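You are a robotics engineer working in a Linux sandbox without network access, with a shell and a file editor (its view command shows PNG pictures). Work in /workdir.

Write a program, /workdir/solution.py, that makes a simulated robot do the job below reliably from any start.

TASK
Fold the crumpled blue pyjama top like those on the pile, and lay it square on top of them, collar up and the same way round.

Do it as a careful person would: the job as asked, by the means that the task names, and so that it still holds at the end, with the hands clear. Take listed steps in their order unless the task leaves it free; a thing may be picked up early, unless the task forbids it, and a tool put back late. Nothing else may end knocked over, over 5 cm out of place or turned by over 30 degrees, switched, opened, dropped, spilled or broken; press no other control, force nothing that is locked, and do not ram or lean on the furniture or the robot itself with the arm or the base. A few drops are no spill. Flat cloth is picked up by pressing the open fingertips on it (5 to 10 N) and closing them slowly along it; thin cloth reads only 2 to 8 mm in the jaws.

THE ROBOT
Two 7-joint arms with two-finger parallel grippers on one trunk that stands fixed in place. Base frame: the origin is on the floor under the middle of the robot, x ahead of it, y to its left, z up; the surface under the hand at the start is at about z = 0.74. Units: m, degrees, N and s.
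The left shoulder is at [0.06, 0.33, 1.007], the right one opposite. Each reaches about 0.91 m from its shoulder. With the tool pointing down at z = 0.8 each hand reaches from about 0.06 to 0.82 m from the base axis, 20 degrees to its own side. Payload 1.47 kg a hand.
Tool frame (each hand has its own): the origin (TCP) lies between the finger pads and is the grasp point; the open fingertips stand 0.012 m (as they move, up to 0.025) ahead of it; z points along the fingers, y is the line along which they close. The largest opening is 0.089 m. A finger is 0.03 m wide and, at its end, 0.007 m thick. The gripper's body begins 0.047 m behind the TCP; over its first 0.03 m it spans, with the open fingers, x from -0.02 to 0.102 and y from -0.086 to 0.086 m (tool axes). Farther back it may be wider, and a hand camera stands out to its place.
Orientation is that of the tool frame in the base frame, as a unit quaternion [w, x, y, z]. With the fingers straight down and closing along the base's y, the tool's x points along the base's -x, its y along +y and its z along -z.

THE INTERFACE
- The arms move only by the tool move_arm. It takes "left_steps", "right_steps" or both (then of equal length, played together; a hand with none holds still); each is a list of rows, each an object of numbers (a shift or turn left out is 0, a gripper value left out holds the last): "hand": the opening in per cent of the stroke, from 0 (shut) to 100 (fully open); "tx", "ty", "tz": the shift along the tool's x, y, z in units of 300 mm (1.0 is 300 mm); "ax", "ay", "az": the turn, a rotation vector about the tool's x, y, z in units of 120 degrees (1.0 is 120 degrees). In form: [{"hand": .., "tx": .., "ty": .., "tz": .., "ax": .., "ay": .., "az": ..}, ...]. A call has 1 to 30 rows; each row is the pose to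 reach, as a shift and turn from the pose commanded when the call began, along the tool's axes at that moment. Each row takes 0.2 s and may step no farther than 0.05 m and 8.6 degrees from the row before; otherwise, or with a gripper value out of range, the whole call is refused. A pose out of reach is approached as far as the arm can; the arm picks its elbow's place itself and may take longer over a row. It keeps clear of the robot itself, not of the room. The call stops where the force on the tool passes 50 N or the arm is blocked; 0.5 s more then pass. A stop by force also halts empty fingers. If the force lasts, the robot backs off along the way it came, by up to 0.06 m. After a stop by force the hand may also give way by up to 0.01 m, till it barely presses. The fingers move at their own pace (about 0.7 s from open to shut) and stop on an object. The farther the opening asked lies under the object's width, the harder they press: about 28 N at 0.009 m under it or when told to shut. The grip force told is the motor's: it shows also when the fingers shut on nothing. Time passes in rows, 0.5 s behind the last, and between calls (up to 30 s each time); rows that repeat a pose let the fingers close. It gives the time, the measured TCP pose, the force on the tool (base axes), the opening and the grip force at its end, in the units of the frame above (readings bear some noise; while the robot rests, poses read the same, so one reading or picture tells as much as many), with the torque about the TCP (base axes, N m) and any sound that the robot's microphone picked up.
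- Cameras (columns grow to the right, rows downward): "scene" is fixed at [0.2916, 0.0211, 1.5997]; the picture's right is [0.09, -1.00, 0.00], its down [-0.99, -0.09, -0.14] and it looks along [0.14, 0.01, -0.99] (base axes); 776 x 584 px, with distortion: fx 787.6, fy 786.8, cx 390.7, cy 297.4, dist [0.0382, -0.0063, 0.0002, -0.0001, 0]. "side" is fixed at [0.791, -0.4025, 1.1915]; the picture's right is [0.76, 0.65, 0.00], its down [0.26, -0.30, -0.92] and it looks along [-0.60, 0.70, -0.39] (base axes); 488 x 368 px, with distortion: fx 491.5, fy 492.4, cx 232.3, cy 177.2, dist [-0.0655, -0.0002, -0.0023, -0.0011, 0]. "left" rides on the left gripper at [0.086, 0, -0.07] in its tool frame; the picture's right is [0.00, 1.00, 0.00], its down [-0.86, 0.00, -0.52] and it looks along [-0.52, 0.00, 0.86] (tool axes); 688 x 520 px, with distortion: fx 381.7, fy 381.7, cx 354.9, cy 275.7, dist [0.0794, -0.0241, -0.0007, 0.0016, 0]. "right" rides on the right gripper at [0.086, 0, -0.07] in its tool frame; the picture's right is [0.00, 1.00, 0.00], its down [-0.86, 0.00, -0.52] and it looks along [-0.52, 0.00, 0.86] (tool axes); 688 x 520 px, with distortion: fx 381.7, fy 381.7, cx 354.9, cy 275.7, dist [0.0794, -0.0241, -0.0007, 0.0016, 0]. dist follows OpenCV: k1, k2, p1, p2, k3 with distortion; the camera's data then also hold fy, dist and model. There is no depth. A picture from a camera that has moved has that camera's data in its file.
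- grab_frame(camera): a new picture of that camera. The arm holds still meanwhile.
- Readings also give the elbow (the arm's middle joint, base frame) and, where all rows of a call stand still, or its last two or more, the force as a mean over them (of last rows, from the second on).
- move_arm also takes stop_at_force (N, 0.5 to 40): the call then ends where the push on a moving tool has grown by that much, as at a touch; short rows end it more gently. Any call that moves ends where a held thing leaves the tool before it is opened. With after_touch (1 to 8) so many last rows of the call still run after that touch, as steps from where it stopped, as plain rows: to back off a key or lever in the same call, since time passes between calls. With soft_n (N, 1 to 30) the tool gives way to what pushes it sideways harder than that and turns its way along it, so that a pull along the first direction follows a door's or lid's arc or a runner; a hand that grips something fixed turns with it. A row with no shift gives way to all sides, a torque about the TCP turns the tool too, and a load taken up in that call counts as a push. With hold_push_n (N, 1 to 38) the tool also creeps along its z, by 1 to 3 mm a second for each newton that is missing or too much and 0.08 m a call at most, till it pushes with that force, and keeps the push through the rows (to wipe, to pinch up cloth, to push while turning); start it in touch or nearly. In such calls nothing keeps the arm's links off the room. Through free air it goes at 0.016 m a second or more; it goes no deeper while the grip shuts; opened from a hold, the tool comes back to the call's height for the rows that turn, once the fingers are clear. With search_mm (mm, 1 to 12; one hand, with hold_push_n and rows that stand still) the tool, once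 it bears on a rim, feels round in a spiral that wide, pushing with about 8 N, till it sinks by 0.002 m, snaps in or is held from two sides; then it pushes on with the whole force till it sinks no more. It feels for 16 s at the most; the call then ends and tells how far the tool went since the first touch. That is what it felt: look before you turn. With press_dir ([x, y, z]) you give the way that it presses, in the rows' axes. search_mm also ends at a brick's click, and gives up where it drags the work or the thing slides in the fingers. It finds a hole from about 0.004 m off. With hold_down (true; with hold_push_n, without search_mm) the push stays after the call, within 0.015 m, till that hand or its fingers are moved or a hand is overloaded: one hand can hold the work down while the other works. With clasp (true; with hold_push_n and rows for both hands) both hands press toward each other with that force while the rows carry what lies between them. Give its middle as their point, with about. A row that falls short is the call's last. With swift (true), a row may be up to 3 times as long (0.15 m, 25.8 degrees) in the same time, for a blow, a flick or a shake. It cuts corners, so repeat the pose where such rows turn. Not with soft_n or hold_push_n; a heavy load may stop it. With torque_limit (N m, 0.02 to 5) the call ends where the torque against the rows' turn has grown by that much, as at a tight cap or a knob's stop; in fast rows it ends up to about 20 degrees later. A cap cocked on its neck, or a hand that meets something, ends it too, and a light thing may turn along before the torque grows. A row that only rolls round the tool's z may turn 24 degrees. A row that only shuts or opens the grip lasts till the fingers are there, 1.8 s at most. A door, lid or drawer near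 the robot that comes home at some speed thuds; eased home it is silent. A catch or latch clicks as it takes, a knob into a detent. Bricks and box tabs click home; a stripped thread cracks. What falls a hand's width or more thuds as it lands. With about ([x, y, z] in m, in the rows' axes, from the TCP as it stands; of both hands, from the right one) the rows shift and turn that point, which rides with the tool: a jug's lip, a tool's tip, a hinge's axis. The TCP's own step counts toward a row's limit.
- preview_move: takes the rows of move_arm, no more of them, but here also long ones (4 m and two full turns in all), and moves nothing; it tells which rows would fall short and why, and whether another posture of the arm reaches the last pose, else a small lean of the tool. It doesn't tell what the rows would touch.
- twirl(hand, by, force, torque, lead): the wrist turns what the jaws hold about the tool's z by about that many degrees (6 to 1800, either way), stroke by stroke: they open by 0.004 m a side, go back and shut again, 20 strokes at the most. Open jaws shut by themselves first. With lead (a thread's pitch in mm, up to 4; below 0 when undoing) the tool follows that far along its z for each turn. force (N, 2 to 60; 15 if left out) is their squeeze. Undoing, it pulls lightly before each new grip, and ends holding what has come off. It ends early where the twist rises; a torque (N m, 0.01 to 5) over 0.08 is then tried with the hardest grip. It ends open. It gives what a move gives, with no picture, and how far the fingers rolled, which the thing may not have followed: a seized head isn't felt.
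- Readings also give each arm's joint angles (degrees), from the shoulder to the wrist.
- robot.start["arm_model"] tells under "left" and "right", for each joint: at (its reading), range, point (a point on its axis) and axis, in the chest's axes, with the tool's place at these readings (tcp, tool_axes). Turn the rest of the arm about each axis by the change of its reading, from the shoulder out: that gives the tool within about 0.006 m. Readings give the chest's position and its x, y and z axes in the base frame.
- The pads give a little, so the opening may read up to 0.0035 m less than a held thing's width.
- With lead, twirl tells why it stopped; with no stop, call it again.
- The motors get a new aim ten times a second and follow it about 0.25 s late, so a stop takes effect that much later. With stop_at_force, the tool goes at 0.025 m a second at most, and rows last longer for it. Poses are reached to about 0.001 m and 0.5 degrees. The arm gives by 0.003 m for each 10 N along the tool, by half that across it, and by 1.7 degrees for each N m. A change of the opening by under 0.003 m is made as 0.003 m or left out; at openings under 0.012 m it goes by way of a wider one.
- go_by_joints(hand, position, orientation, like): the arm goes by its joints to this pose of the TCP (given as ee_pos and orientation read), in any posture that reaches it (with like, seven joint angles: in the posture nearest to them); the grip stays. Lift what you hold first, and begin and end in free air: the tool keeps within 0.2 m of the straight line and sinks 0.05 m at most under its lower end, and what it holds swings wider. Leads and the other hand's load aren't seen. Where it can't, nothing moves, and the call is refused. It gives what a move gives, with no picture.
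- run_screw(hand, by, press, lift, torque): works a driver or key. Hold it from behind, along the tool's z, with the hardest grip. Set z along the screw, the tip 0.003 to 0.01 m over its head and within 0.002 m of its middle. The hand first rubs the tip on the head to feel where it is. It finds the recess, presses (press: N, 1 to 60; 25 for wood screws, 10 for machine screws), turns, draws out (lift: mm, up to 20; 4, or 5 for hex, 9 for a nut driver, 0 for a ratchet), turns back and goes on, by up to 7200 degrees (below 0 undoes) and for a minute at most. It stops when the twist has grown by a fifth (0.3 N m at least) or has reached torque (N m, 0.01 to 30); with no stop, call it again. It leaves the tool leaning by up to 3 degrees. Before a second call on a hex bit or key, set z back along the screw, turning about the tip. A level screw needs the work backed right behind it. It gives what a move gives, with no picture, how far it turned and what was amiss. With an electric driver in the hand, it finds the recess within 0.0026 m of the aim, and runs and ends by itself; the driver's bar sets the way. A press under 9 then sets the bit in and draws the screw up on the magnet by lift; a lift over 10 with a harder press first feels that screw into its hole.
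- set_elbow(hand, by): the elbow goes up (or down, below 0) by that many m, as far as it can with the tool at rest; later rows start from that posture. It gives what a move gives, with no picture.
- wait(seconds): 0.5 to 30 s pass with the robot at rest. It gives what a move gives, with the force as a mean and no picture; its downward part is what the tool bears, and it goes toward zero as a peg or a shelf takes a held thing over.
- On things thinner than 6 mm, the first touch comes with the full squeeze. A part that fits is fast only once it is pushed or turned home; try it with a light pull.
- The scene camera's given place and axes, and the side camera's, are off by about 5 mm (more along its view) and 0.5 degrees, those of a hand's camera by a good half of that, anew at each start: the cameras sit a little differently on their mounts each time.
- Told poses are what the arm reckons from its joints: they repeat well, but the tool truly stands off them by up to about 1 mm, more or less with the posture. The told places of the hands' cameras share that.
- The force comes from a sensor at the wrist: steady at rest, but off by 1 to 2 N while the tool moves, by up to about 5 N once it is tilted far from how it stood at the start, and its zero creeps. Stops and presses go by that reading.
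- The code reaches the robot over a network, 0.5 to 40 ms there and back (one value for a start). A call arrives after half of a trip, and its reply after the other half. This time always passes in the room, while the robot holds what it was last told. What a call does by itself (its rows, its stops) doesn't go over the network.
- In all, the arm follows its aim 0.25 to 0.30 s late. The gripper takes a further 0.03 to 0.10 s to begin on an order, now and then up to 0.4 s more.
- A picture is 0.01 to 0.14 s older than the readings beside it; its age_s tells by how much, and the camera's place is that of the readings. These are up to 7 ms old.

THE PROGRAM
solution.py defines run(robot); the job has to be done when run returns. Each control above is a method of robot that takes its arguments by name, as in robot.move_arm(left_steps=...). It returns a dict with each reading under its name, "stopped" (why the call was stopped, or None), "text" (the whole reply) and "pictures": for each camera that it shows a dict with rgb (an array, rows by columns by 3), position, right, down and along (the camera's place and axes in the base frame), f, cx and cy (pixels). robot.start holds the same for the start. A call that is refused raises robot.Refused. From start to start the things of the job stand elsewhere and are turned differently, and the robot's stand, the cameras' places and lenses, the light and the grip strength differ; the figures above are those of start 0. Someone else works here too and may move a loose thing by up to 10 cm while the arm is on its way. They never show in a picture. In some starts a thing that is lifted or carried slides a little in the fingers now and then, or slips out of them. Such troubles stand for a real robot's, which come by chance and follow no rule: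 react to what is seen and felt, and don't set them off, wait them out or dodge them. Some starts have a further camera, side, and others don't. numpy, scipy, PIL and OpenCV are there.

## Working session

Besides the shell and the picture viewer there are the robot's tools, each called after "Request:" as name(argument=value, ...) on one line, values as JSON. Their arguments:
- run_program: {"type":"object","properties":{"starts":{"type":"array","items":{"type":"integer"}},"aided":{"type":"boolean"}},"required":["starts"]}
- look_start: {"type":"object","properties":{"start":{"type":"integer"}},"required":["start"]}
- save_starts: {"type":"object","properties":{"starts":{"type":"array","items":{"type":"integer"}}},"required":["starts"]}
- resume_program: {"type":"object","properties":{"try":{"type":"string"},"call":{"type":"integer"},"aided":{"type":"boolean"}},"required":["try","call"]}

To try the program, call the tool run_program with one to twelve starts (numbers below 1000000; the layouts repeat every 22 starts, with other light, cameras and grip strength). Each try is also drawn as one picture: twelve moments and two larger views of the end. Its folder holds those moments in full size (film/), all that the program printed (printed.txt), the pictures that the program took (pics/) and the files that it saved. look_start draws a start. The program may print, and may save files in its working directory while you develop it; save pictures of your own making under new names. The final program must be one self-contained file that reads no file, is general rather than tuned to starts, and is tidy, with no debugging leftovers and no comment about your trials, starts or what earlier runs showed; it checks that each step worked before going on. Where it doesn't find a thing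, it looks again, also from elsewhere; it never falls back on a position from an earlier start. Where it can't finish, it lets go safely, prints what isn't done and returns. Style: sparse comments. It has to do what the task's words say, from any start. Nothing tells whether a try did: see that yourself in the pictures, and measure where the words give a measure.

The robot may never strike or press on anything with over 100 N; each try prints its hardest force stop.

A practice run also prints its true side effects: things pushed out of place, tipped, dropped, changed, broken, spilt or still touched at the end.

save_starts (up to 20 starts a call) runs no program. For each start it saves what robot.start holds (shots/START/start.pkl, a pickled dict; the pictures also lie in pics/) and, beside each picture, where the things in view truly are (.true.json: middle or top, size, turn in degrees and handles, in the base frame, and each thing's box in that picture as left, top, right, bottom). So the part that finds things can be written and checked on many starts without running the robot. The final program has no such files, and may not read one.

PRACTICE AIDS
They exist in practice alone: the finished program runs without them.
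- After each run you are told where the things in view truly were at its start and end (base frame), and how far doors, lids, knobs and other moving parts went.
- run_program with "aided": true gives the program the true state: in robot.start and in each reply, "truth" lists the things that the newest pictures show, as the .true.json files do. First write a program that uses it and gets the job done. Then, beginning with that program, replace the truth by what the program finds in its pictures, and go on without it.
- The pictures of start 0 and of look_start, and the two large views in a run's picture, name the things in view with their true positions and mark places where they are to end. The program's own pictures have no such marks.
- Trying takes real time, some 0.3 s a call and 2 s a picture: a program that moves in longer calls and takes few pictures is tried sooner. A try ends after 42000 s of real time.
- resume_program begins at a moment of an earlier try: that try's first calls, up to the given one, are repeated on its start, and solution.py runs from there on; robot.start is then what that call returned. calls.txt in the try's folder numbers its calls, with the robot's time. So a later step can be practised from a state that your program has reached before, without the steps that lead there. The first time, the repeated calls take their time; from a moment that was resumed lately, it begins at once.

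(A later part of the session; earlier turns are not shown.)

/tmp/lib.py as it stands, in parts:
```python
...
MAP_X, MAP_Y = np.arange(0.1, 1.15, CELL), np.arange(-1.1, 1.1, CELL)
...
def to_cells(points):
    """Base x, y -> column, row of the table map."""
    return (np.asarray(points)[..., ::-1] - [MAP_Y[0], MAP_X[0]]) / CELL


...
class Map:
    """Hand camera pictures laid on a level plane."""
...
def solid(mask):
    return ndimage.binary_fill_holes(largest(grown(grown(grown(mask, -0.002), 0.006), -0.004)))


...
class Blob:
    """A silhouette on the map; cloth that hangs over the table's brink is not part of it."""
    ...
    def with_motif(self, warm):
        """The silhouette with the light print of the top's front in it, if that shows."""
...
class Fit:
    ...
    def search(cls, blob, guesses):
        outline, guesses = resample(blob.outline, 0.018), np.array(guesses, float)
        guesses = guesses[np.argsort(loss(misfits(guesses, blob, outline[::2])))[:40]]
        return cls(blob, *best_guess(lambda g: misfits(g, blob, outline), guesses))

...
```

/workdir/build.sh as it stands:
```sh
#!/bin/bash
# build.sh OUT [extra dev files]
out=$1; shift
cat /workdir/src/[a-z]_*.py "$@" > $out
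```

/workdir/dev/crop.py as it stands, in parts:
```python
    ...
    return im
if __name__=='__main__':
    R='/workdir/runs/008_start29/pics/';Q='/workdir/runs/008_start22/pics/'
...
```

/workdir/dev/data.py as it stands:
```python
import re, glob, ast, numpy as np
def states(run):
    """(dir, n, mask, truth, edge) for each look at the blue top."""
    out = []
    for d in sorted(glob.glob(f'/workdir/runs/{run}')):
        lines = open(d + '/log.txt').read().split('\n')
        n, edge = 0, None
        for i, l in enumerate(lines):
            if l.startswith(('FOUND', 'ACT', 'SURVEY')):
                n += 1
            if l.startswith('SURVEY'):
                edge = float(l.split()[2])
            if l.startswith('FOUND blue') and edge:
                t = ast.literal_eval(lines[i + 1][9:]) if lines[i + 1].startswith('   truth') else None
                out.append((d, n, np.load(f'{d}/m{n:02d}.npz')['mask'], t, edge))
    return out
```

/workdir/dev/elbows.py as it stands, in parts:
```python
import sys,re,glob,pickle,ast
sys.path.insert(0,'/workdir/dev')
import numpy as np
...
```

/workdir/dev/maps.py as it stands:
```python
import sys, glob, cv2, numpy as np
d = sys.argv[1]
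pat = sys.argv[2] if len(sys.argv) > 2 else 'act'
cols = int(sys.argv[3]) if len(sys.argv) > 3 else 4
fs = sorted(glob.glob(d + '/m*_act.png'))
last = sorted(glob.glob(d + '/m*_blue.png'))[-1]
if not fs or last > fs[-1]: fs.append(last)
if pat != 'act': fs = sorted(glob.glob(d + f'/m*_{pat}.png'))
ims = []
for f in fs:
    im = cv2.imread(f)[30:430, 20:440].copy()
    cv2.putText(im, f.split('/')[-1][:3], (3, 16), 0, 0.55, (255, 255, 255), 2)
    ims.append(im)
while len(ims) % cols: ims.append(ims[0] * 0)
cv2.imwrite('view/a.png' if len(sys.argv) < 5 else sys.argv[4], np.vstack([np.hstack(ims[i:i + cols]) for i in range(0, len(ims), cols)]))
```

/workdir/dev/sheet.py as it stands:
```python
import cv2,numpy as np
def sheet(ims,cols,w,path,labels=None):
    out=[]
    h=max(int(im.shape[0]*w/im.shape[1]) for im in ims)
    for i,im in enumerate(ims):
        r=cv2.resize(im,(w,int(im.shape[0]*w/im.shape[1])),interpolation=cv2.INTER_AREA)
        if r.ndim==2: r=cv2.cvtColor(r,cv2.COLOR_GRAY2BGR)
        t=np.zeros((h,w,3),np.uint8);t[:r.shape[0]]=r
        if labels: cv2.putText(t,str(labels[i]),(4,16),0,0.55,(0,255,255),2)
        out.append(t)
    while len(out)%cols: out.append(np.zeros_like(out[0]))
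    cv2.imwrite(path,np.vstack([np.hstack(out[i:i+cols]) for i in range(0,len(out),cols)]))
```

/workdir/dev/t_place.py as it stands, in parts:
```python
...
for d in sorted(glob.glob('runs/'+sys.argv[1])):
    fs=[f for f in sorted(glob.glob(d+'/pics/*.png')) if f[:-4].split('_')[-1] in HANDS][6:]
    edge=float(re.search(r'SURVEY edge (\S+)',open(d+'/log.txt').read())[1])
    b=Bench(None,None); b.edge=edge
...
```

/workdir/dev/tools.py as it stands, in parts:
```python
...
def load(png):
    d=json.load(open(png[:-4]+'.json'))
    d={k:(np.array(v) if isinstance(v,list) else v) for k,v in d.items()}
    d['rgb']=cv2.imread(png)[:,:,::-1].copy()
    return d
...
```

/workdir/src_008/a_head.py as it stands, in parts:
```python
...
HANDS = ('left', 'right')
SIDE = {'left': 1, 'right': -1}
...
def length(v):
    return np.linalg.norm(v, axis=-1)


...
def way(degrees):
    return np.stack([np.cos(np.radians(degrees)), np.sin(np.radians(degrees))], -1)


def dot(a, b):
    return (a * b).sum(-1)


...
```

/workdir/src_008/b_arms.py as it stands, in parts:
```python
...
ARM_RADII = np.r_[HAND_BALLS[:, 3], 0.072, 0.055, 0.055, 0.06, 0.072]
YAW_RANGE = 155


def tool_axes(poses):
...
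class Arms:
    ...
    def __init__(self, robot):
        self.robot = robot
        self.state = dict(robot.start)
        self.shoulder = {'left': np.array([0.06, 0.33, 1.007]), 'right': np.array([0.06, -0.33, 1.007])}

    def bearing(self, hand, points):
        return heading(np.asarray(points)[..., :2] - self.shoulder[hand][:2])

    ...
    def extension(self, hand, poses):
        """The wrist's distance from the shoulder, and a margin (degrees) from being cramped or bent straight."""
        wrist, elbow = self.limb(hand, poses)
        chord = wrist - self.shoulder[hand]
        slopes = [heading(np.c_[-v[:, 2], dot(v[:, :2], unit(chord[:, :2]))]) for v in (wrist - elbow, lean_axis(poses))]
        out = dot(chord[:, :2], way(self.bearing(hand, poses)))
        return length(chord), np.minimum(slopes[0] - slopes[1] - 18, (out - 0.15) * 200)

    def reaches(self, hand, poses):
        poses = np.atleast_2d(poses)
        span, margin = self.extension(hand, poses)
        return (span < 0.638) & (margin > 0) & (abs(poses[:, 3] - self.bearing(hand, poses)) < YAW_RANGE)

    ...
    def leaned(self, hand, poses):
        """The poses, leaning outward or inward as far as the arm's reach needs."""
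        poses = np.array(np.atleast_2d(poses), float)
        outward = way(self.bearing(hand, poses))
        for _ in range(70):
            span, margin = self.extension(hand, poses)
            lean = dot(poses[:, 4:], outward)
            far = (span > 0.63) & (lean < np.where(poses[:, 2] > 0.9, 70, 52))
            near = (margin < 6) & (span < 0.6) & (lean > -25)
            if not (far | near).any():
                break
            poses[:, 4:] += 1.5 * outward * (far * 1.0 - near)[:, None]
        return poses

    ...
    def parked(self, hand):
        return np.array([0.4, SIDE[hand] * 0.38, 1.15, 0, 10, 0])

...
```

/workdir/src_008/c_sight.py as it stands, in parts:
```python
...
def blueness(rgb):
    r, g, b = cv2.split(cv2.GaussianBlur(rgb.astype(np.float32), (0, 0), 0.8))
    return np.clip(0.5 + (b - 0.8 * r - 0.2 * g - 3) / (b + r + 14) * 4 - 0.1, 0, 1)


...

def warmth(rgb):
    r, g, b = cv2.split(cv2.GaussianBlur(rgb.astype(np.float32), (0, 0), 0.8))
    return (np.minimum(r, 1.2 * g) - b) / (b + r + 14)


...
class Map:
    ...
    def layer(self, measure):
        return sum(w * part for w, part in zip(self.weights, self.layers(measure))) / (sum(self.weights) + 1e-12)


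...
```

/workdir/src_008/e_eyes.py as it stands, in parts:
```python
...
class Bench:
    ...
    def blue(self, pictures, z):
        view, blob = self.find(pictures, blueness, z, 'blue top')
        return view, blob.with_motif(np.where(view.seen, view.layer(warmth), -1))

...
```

```bash
cd /workdir; cat dev/t_lay.py dev/t_motif.py; grep -v '^   #\|PICS\|FOUND' runs/008_start22/log.txt | sed -n '24,60p' | cut -c1-200
```

```text
import sys,re,glob,ast
sys.path.insert(0,'/tmp')
from lib import *
for d in sorted(glob.glob('/workdir/runs/'+sys.argv[1])):
    lines=open(d+'/log.txt').read().split('\n')
    n=0; print(d); moves=[]; act=None
    for l in lines:
        if l.startswith(('FOUND','ACT','SURVEY')): n+=1
        if l.startswith('FLAT'): break
        if l.startswith('   hold'): print('       ',l.strip())
        if l.startswith('ACT'):
            m=re.match(r'ACT cost (\S+) (\w*) (\{.*?\}) -> (\{.*?\})',l); act=(n,m[2],ast.literal_eval(m[3]),ast.literal_eval(m[4])); moves=[]
        if l.startswith('   #') and ' move' in l: moves.append(l)
        if l.startswith('PICS hang'): hang=moves[-1]
        if l.startswith('PICS before release'): low=moves[-1]; k=len(moves)
        if l.startswith('FOUND blue') and act and len(act[2])==2:
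            def parse(s): return {h:(np.array(eval(p)),np.array(eval(f)),float(g)) for h,p,f,g in re.findall(r'([LR]) (\[.*?\]) F(\[.*?\]) g(\S+)',s)}
            a,b,c=parse(hang),parse(low),parse(moves[k])
            drag=unit(across(b['L'][0][:2]-b['R'][0][:2])); drag*=np.sign(drag@(b['L'][0]-a['L'][0])[:2])
            out=[]
            for h in HANDS:
                e=np.array(act[3][h]); p=np.array(act[2][h]); H=h[0].upper()
                out.append(f"{H} pitch{way(p[3])@p[4:]:.0f} jaw-drag{wrap(e[3]+90-heading(drag),180):.0f} back{-e[4:]@drag:.0f} side{e[4:]@across(drag):.0f} g{b[H][2]} on{(c[H][0]-b[H][0])[:2]@drag*1000:.0f}")
            print(f'  m{act[0]} {act[1]} drag {heading(drag):.0f} span {length(a["L"][0]-a["R"][0]):.3f}->{length(b["L"][0]-b["R"][0]):.3f} pull {(a["R"][1]-a["L"][1])@unit(a["L"][0]-a["R"][0])/2:.1f}', ' | '.join(out))
            act=None
        if l.startswith('READY'): print('    ',l)
import sys,glob
sys.path.insert(0,'/tmp'); sys.path.insert(0,'dev')
from lib import *
import lib
from data import states
def yel(rgb):
    r, g, b = cv2.split(cv2.GaussianBlur(rgb.astype(np.float32), (0, 0), 0.5))
    return (np.minimum(r, 1.2 * g) - b) / (b + r + 14)
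for d,n,mask,t,edge in states(sys.argv[1]):
    im=cv2.imread(glob.glob(f'{d}/m{n:02d}_blue.png')[0])[::-1,::-1,::-1]
    b=Blob(mask,edge); c=int(np.clip(to_cells(b.centre)[0],230,mask.shape[1]-230))
    dist=b.distance[10:450,c-230:c+230]; y=yel(im)
    hull=ndimage.binary_fill_holes(grown(grown(mask,0.025),-0.025))[10:450,c-230:c+230]
    inside=grown(hull,-0.006)
    oc=np.array(t['own_corners'])[:,:2]; front=float(dot(across(oc),np.roll(oc,-1,0)).sum())
    print(d[-7:],n,f'area {b.area:.3f} ccw {front:.2f}',[int(((y>th)&(dist<-0.005)).sum()) for th in (-0.05,0,0.05,0.1)],[int(((y>th)&inside).sum()) for th in (0.1,0.2)], 'blue',np.median(y[dist<-0.01]).round(2),'table',np.median(y[(dist>0.01)&(dist<0.03)]).round(2))
FIT n145 motif False err 0.75 worst 0.047 centre [0.529, 0.101] turn 250.6 crease 0 offset 1.000
READY True misses 1 corners [0.005, 0.054, 0.025, 0.048] neck 0.01 hem 0.011 strain 4.2
FLAT at call 92
ACT cost 0.2  {'left': [0.31, 0.02, 0.75, -20.32, 0.0, 0.0], 'right': [0.61, -0.08, 0.75, -20.32, 0.0, 0.0]} -> {'left': [0.34, 0.11, 0.76, -20.32, -13.89, -37.51], 'right': [0.65, 0.01, 0.76, -20.32,
       ['left hand out of reach, approached as far as the arm can: row 1']
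FIT n105 motif False err 0.04 worst 0.011 centre [0.528, 0.102] turn 250.8 crease 0 offset 1.000
ACT cost 6.8  {'left': [0.42, 0.28, 0.75, -18.29, 0.0, -0.0], 'right': [0.71, 0.22, 0.75, 41.71, 26.13, 23.29]} -> {'left': [0.39, 0.19, 0.77, -18.29, 12.55, 37.98], 'right': [0.68, 0.12, 0.76, 41.71,
       ['left hand out of reach, approached as far as the arm can: row 1']
FIT n89 motif False err 0.03 worst 0.004 centre [0.528, 0.102] turn 250.5 crease 0 offset 1.000
BOX centre [0.531, 0.096] axis -20.7 w 0.162 l 0.408 fill 1.01 spill 0.047
STRIP at call 121
SET DOWN <run_path>.Trouble: the sides are not folded to the width of the pile
FIT n130 motif False err 2.56 worst 0.228 centre [0.502, 0.021] turn 247.1 crease 0 offset 1.000
FIT n130 motif False err 0.55 worst 0.031 centre [0.498, 0.016] turn 246.1 crease -0 offset -0.000
   hold (('hem', 1), ('cuff', 1)) front 0.5 None flaws [0.4, 1.0]
   hold (('hem', -1), ('cuff', -1)) front 0.5 None flaws [0.4, 1.0]
   hold (('hem', 1), ('hem', -1)) front 0.5 None flaws [0.4, 0.4]
   hold (('cuff', 1), ('cuff', -1)) front 0.5 None flaws [1.0, 1.0]
ACT cost 3.3 ends {'left': [0.33, 0.11, 0.75, 87.46, 0.0, 0.0], 'right': [0.72, 0.09, 0.75, 70.39, 6.71, 18.84]} -> {'left': [0.74, 0.25, 0.75, -8.56, -4.23, 2.14], 'right': [0.66, -0.21, 0.76, -25.63
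       ['left hand out of reach, approached as far as the arm can: row 1']
SET DOWN <run_path>.Trouble: the cloth is not in the fingers
FIT n128 motif False err 2.61 worst 0.236 centre [0.503, 0.016] turn 246.3 crease 0 offset 1.000
FIT n128 motif False err 0.61 worst 0.035 centre [0.5, 0.013] turn 245.9 crease -1 offset -0.002
   hold (('hem', 1), ('cuff', 1)) front 0.51 None flaws [0.4, 1.0]
   hold (('hem', -1), ('cuff', -1)) front 0.51 None flaws [0.4, 1.0]
   hold (('hem', 1), ('hem', -1)) front 0.51 None flaws [0.4, 0.4]
   hold (('cuff', 1), ('cuff', -1)) front 0.51 None flaws [1.0, 1.0]
ACT cost 0.0 strip {'right': [0.37, 0.21, 0.75, 33.72, 0.0, 0.0]} -> {'right': [0.64, -0.2, 0.76, 33.72, -15.0, 25.98]} {}
FIT n122 motif False err 3.08 worst 0.298 centre [0.489, -0.1] turn 200.4 crease 0 offset 1.000
FIT n122 motif False err 1.35 worst 0.148 centre [0.441, -0.099] turn 272.5 crease -45 offset 0.003
ACT cost 1.0 ends {'left': [0.45, 0.1, 0.75, 26.74, 0.0, 0.0], 'right': [0.64, -0.23, 0.75, 4.36, 0.0, 0.0]} -> {'left': [0.74, 0.25, 0.75, -13.5, -4.23, 2.14], 'right': [0.66, -0.21, 0.76, -35.88, -2
       ['left hand out of reach, approached as far as the arm can: row 1']
FIT n143 motif False err 1.42 worst 0.176 centre [0.645, 0.031] turn 39.2 crease 0 offset 1.000
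FIT n143 motif False err 0.22 worst 0.027 centre [0.649, 0.03] turn 38.6 crease -47 offset 0.073
   hold (('hem', 1), ('cuff', 1)) front 0.0 None flaws [0.4, 1.0]
   hold (('hem', -1), ('cuff', -1)) front 0.0 34.5 flaws [1.0, 0.0]
   hold (('hem', 1), ('hem', -1)) front 0.0 None flaws [0.4, 1.0]
```

```bash
cd /workdir; python dev/maps.py runs/008_start22 act 5 view/a.png; grep -B1 'out of reach' runs/008_start22/log.txt | head -9 | cut -c1-250
```

```text
   #76 134.4s r1617 set_0 L [0.423, 0.292, 0.877] F[0.2, 0.3, 0.3] g34.0 q[-25, -14, 31, 146, 10, 46, 53] 
       ['left hand out of reach, approached as far as the arm can: row 1']
--
   #96 160.8s r2173 set_0 L [0.31, 0.024, 0.876] F[0.2, 0.0, 0.2] g33.6 q[3, -9, 46, 140, 10, 46, 22] 
       ['left hand out of reach, approached as far as the arm can: row 1']
--
   #110 178.8s r2484 set_0 L [0.424, 0.285, 0.876] F[0.2, 0.3, 0.1] g34.0 q[-37, -17, 44, 145, 16, 47, -23] 
       ['left hand out of reach, approached as far as the arm can: row 1']
--
```

View /workdir/view/a.png

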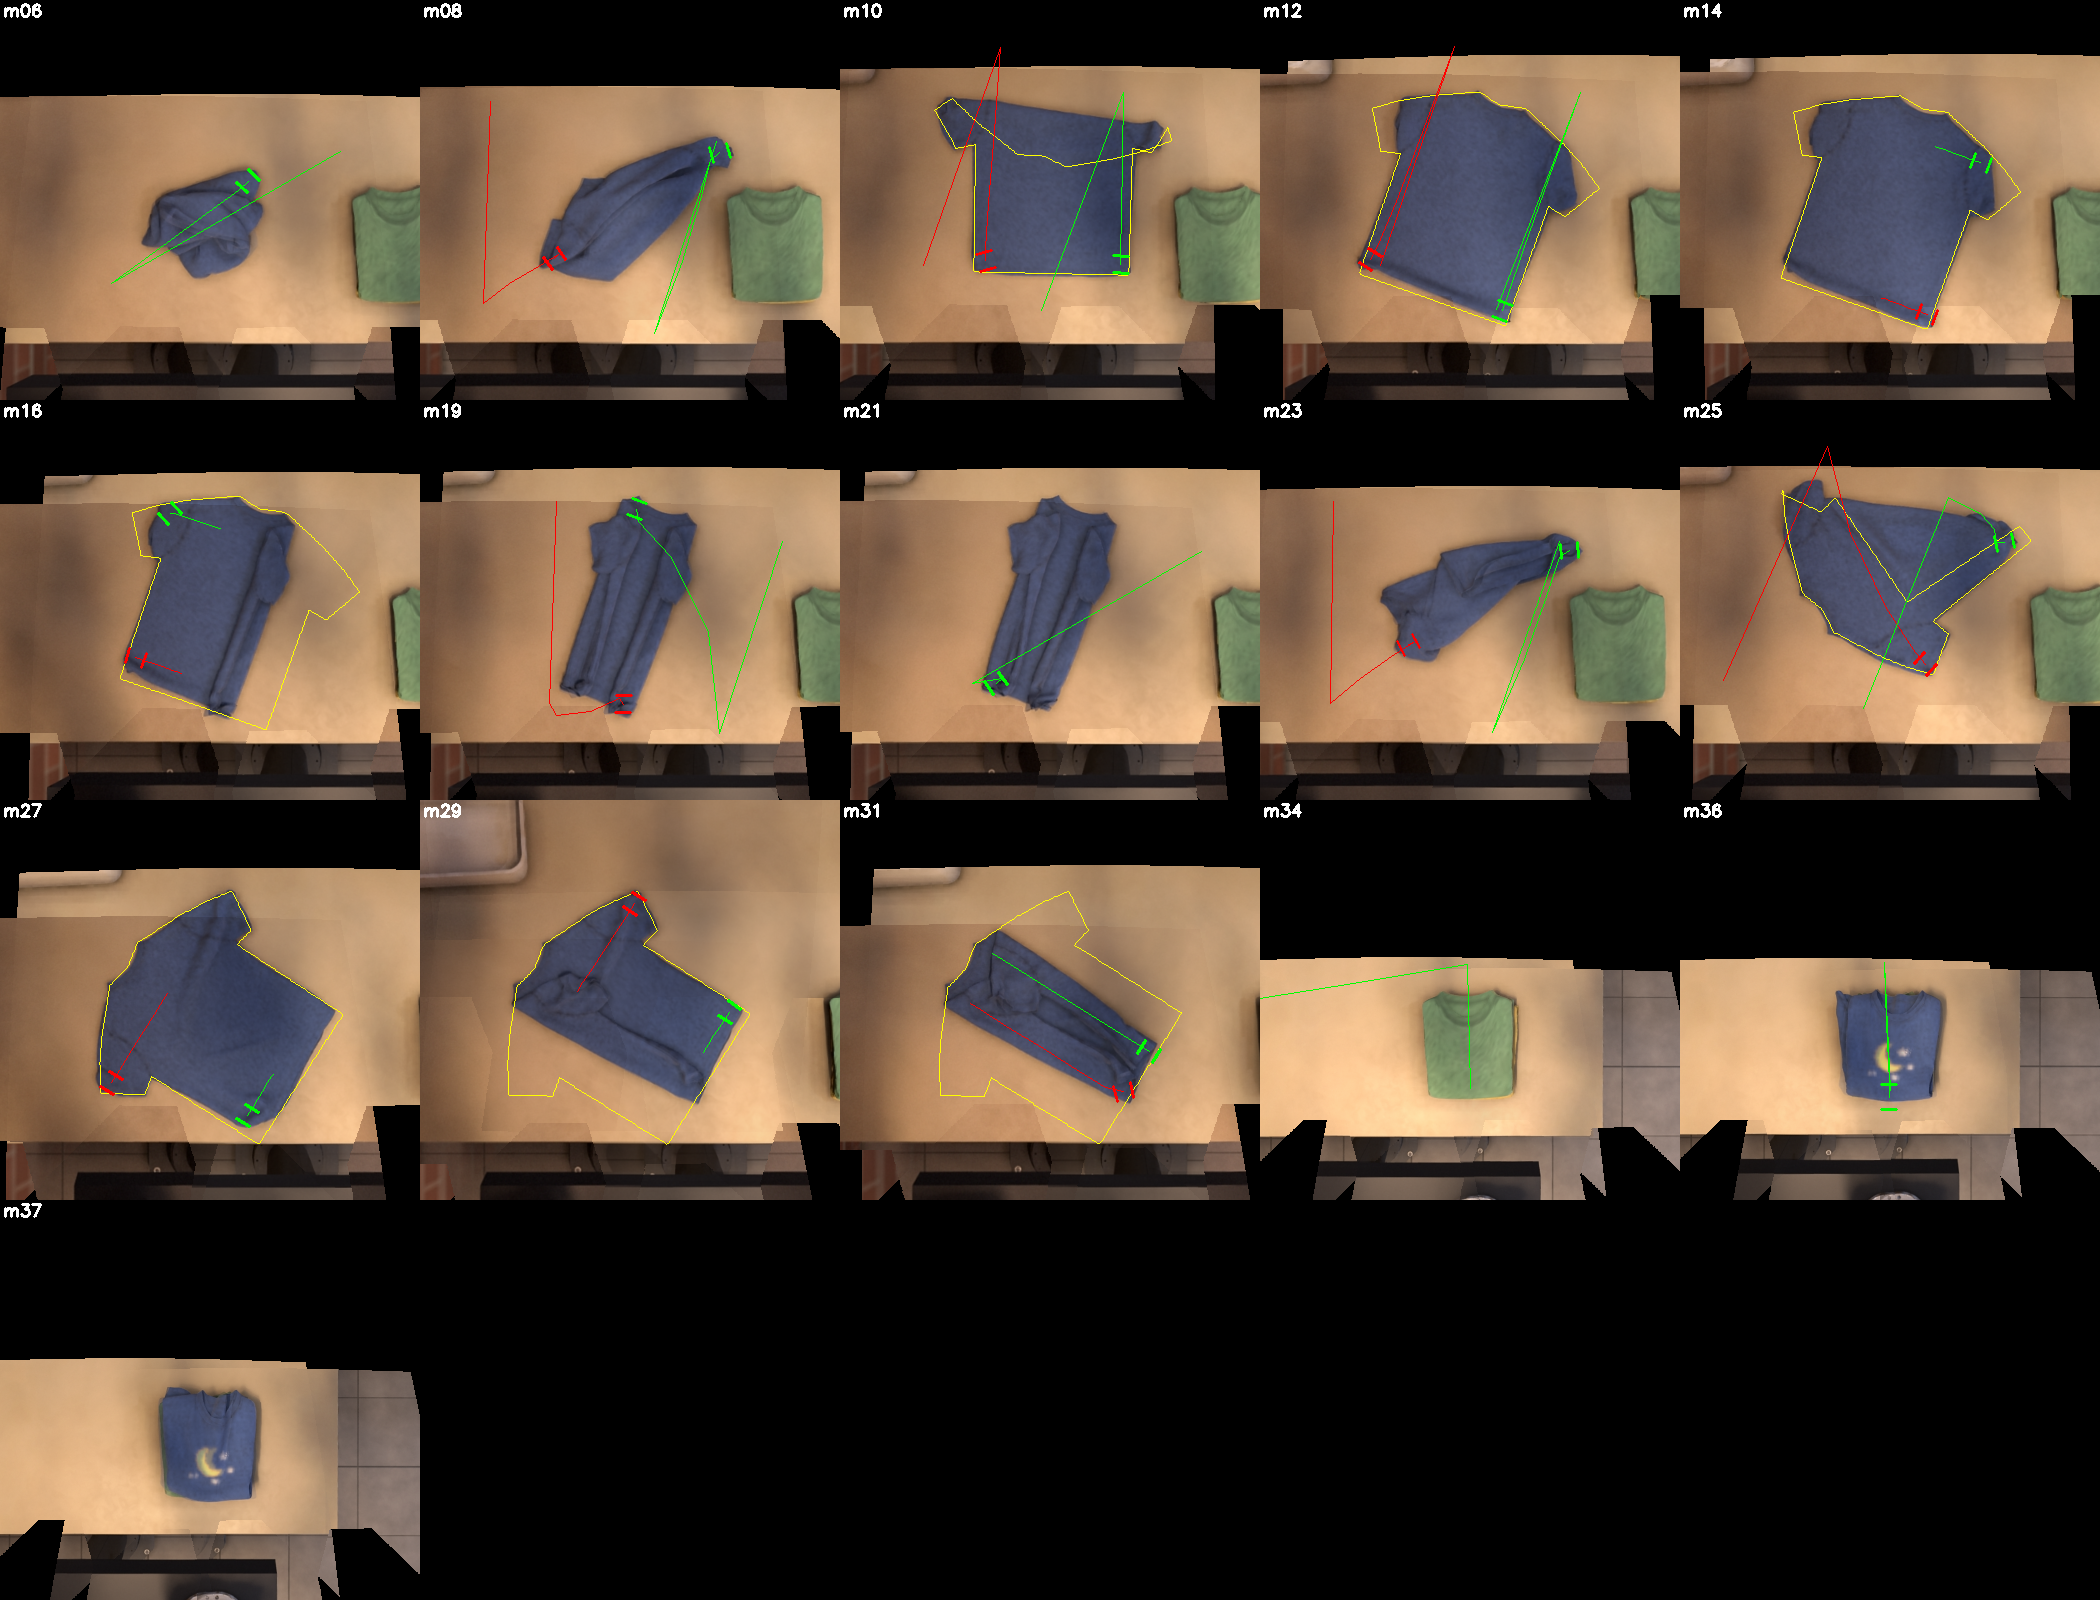

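```bash
cd /workdir; python - <<'E'
import re
def sub(f, a, b, n=1):
    s=open('src/'+f).read(); assert s.count(a)>=1,(f,a); assert n!=1 or s.count(a)==1,(f,a,s.count(a)); open('src/'+f,'w').write(s.replace(a,b))
# arms
sub('b_arms.py', """np.array([0.06, -0.33, 1.007])}
""", """np.array([0.06, -0.33, 1.007])}
        self.elbow_room = dict.fromkeys(HANDS, ELBOW_ROOM)
""")
sub('b_arms.py', "YAW_RANGE = 155\n", "YAW_RANGE = 155\nELBOW_ROOM = 0.04\n")
sub('b_arms.py', '''        """The wrist's distance from the shoulder, and a margin (degrees) from being cramped or bent straight."""
''','''        """The wrist's distance from the shoulder, a margin (degrees) from being cramped, and how far the elbow is back."""
''')
sub('b_arms.py', """        out = dot(chord[:, :2], way(self.bearing(hand, poses)))
        return length(chord), np.minimum(slopes[0] - slopes[1] - 18, (out - 0.15) * 200)
""","""        out, back = (dot(v[:, :2], way(self.bearing(hand, poses))) for v in (chord, self.shoulder[hand] - elbow))
        return length(chord), np.minimum(slopes[0] - slopes[1] - 18, (out - 0.15) * 200), back
""")
sub('b_arms.py', "        span, margin = self.extension(hand, poses)\n        return", "        span, margin, _ = self.extension(hand, poses)\n        return")
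sub('b_arms.py', "            span, margin = self.extension(hand, poses)\n            lean", "            span, margin, back = self.extension(hand, poses)\n            lean")
sub('b_arms.py', "near = (margin < 6) & (span < 0.6)", "near = ((margin < 6) | (back > self.elbow_room[hand])) & (span < 0.6)")
sub('b_arms.py', "np.array([0.4, SIDE[hand] * 0.38, 1.15, 0, 10, 0])", "np.array([0.46, SIDE[hand] * 0.35, 1.16, 0, 0, 0])")
# sight
sub('c_sight.py', '''def warmth(rgb):
    r, g, b = cv2.split(cv2.GaussianBlur(rgb.astype(np.float32), (0, 0), 0.8))
    return (np.minimum(r, 1.2 * g) - b) / (b + r + 14)
''','''def print_warmth(rgb):
    """How warm the colour is where blue cloth lies round it."""
    cloth = cv2.morphologyEx(np.uint8(blueness(rgb) > 0.5), cv2.MORPH_CLOSE, np.ones((15, 15), np.uint8))
    cloth = cv2.erode(np.uint8(ndimage.binary_fill_holes(cloth)), np.ones((5, 5), np.uint8))
    r, g, b = cv2.split(cv2.GaussianBlur(rgb.astype(np.float32), (0, 0), 0.8))
    return np.where(cloth, (np.minimum(r, 1.2 * g) - b) / (b + r + 14), np.float32(-0.3))
''')
sub('e_eyes.py', "view.layer(warmth)", "view.layer(print_warmth)")
E
sed -n '/def with_motif/,/return whole/p' src/c_sight.py; ls runs/008_start30/pics | head -20; cat runs/008_start30/pics/$(ls runs/008_start30/pics | grep json | sed -n 8p) | head -40 | tr -d '\n ' ; grep -n 'FOUND blue\|FIT.*offset 1.0' runs/008_start30/log.txt | cut -c1-150 | head -40
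```

```text
    def with_motif(self, warm):
        """The silhouette with the light print of the top's front in it, if that shows."""
        inside = self.distance < -0.005
        light = warm > np.median(warm[inside]) + 0.13
        if (light & inside).sum() * CELL ** 2 < 6e-5:
            return self
        notch = grown(grown(self.mask, 0.04), -0.04) & grown(light & inside, 0.045)
        whole = Blob(self.mask | notch, self.brink)
        whole.motif = from_cells(np.median(np.argwhere(light & (whole.distance < -0.005)), 0)[::-1])
        return whole
000_left.json
000_left.png
000_right.json
000_right.png
000_scene.json
000_scene.png
000_side.json
000_side.png
005_left.json
005_left.png
006_right.json
006_right.png
008_left.json
008_left.png
009_right.json
009_right.png
019_right.json
019_right.png
021_right.json
021_right.png
{"position":[0.4293,-0.2467,1.3401],"right":[-0.0009,-1.0,0.0014],"down":[-0.9265,0.0014,0.3765],"along":[-0.3765,-0.001,-0.9265],"f":381.7,"cx":354.9,"cy":275.7,"fy":381.7,"dist":[0.0794,-0.0241,-0.0007,0.0016,0],"model":"radial","age_s":0.049}5:FOUND blue top pics 4 z 0.750 area 0.0335 centre [0.595, -0.04] long [0.264]
22:FOUND blue top pics 2 z 0.746 area 0.0341 centre [0.596, -0.041] long [0.265]
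23:FIT n107 motif False err 3.63 worst 0.292 centre [0.738, -0.05] turn 236.7 crease 0 offset 1.000
39:FOUND blue top pics 2 z 0.746 area 0.0613 centre [0.535, -0.045] long [0.437]
40:FIT n130 motif False err 2.91 worst 0.185 centre [0.467, -0.111] turn 38.3 crease 0 offset 1.000
59:FOUND blue top pics 4 z 0.746 area 0.0901 centre [0.588, -0.023] long [0.449]
60:FIT n140 motif True err 1.87 worst 0.206 centre [0.649, 0.015] turn 148.1 crease 0 offset 1.000
80:FOUND blue top pics 2 z 0.746 area 0.1114 centre [0.587, -0.033] long [0.49]
81:FIT n146 motif False err 1.32 worst 0.139 centre [0.602, 0.016] turn 153.2 crease 0 offset 1.000
106:FOUND blue top pics 2 z 0.746 area 0.1059 centre [0.632, -0.073] long [0.499]
107:FIT n149 motif False err 1.39 worst 0.112 centre [0.675, -0.06] turn 286.4 crease 0 offset 1.000
130:FOUND blue top pics 2 z 0.746 area 0.1359 centre [0.573, 0.116] long [0.505]
131:FIT n148 motif True err 0.43 worst 0.054 centre [0.574, 0.118] turn 250.3 crease 0 offset 1.000
154:FOUND blue top pics 4 z 0.746 area 0.1324 centre [0.565, 0.0] long [0.503]
155:FIT n145 motif False err 0.67 worst 0.069 centre [0.559, -0.003] turn 50.8 crease 0 offset 1.000
178:FOUND blue top pics 2 z 0.746 area 0.0273 centre [0.488, 0.018] long [0.239]
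179:FIT n102 motif False err 3.46 worst 0.268 centre [0.373, 0.136] turn 268.9 crease 0 offset 1.000
195:FOUND blue top pics 2 z 0.746 area 0.0542 centre [0.45, -0.057] long [0.432]
196:FIT n122 motif False err 2.67 worst 0.153 centre [0.349, -0.054] turn 107.7 crease 0 offset 1.000
214:FOUND blue top pics 4 z 0.746 area 0.0729 centre [0.618, 0.015] long [0.44]
215:FIT n130 motif False err 2.57 worst 0.226 centre [0.691, 0.027] turn 240.0 crease 0 offset 1.000
232:FOUND blue top pics 2 z 0.746 area 0.0586 centre [0.503, -0.039] long [0.496]
233:FIT n128 motif False err 3.00 worst 0.237 centre [0.554, -0.08] turn 272.8 crease 0 offset 1.000
251:FOUND blue top pics 2 z 0.746 area 0.0886 centre [0.635, 0.02] long [0.496]
252:FIT n140 motif True err 2.11 worst 0.206 centre [0.688, -0.015] turn 43.9 crease 0 offset 1.000
273:FOUND blue top pics 2 z 0.746 area 0.1092 centre [0.592, 0.049] long [0.489]
274:FIT n147 motif False err 1.50 worst 0.135 centre [0.605, -0.004] turn 27.5 crease 0 offset 1.000
296:FOUND blue top pics 2 z 0.746 area 0.1147 centre [0.522, 0.165] long [0.498]
297:FIT n151 motif False err 1.12 worst 0.091 centre [0.493, 0.172] turn 79.4 crease 0 offset 1.000
319:FOUND blue top pics 4 z 0.746 area 0.1343 centre [0.541, 0.007] long [0.492]
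320:FIT n146 motif False err 0.45 worst 0.054 centre [0.54, 0.005] turn 49.4 crease 0 offset 1.000
```

```bash
cd /workdir; ./build.sh /tmp/lib.py; cat > dev/looks.py <<'E'
import sys,glob,os,re
sys.path.insert(0,'/tmp'); sys.path.insert(0,'/workdir/dev')
from lib import *
from tools import load
def looks(d):
    """(name, pictures, edge) for each two-hand look after the survey"""
    fs=sorted(f for f in glob.glob(d+'/pics/*.png') if f.endswith(('left.png','right.png')))
    m=re.search(r'SURVEY edge (\S+)',open(d+'/log.txt').read())
    if not m: return
    num=[int(os.path.basename(f)[:3]) for f in fs]; groups=[]; i=0
    while i<len(fs)-1:
        if num[i]>15 and num[i+1]==num[i]+1 and 'left' in fs[i] and 'right' in fs[i+1]:
            if groups and num[i]-groups[-1][-1][0]<=3: groups[-1]+=[(num[i],fs[i]),(num[i+1],fs[i+1])]
            else: groups.append([(num[i],fs[i]),(num[i+1],fs[i+1])])
            i+=2
        else: i+=1
    for g in groups: yield f'{d[-7:]} {g[0][0]}', [load(f) for _,f in g], float(m[1])
def colour(view):
    return np.dstack([view.layer(lambda c: c[..., k].astype(np.float32)) for k in (2, 1, 0)]).astype(np.uint8)
if __name__=='__main__':
    ims=[]
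    for d in sorted(glob.glob('/workdir/runs/'+sys.argv[1])):
        for name,pics,edge in looks(d):
            v=Map(pics,0.746); mask=solid((v.layer(blueness)>0.5)&(MAP_X>edge)[:,None]); b=Blob(mask,edge)
            if b.area<0.07: continue
            w=np.where(v.seen,v.layer(print_warmth),-1); c=b.with_motif(w); ins=b.distance<-0.005
            im=colour(v); cv2.polylines(im,[np.int32(to_cells(c.outline))],True,(0,255,255),1)
            if c.motif is not None: cv2.circle(im,tuple(np.int32(to_cells(c.motif)).tolist()),14,(0,0,255),2)
            u,r=np.int32(to_cells(b.centre)); im=cv2.copyMakeBorder(im,200,200,200,200,0)[r+40:r+360,u+40:u+360][::-1,::-1].copy()
            cv2.putText(im,f'{name} n{((w>np.median(w[ins])+0.13)&ins).sum()}',(3,16),0,0.55,(255,255,255),2); ims.append(cv2.resize(im,(220,220),interpolation=cv2.INTER_AREA))
    while len(ims)%9: ims.append(ims[0]*0)
    cv2.imwrite('/workdir/view/a.png',np.vstack([np.hstack(ims[i:i+9]) for i in range(0,len(ims),9)]))
E
time python dev/looks.py '008_start*'
```

```text
real	0m28.942s
user	0m28.137s
sys	0m1.533s
```

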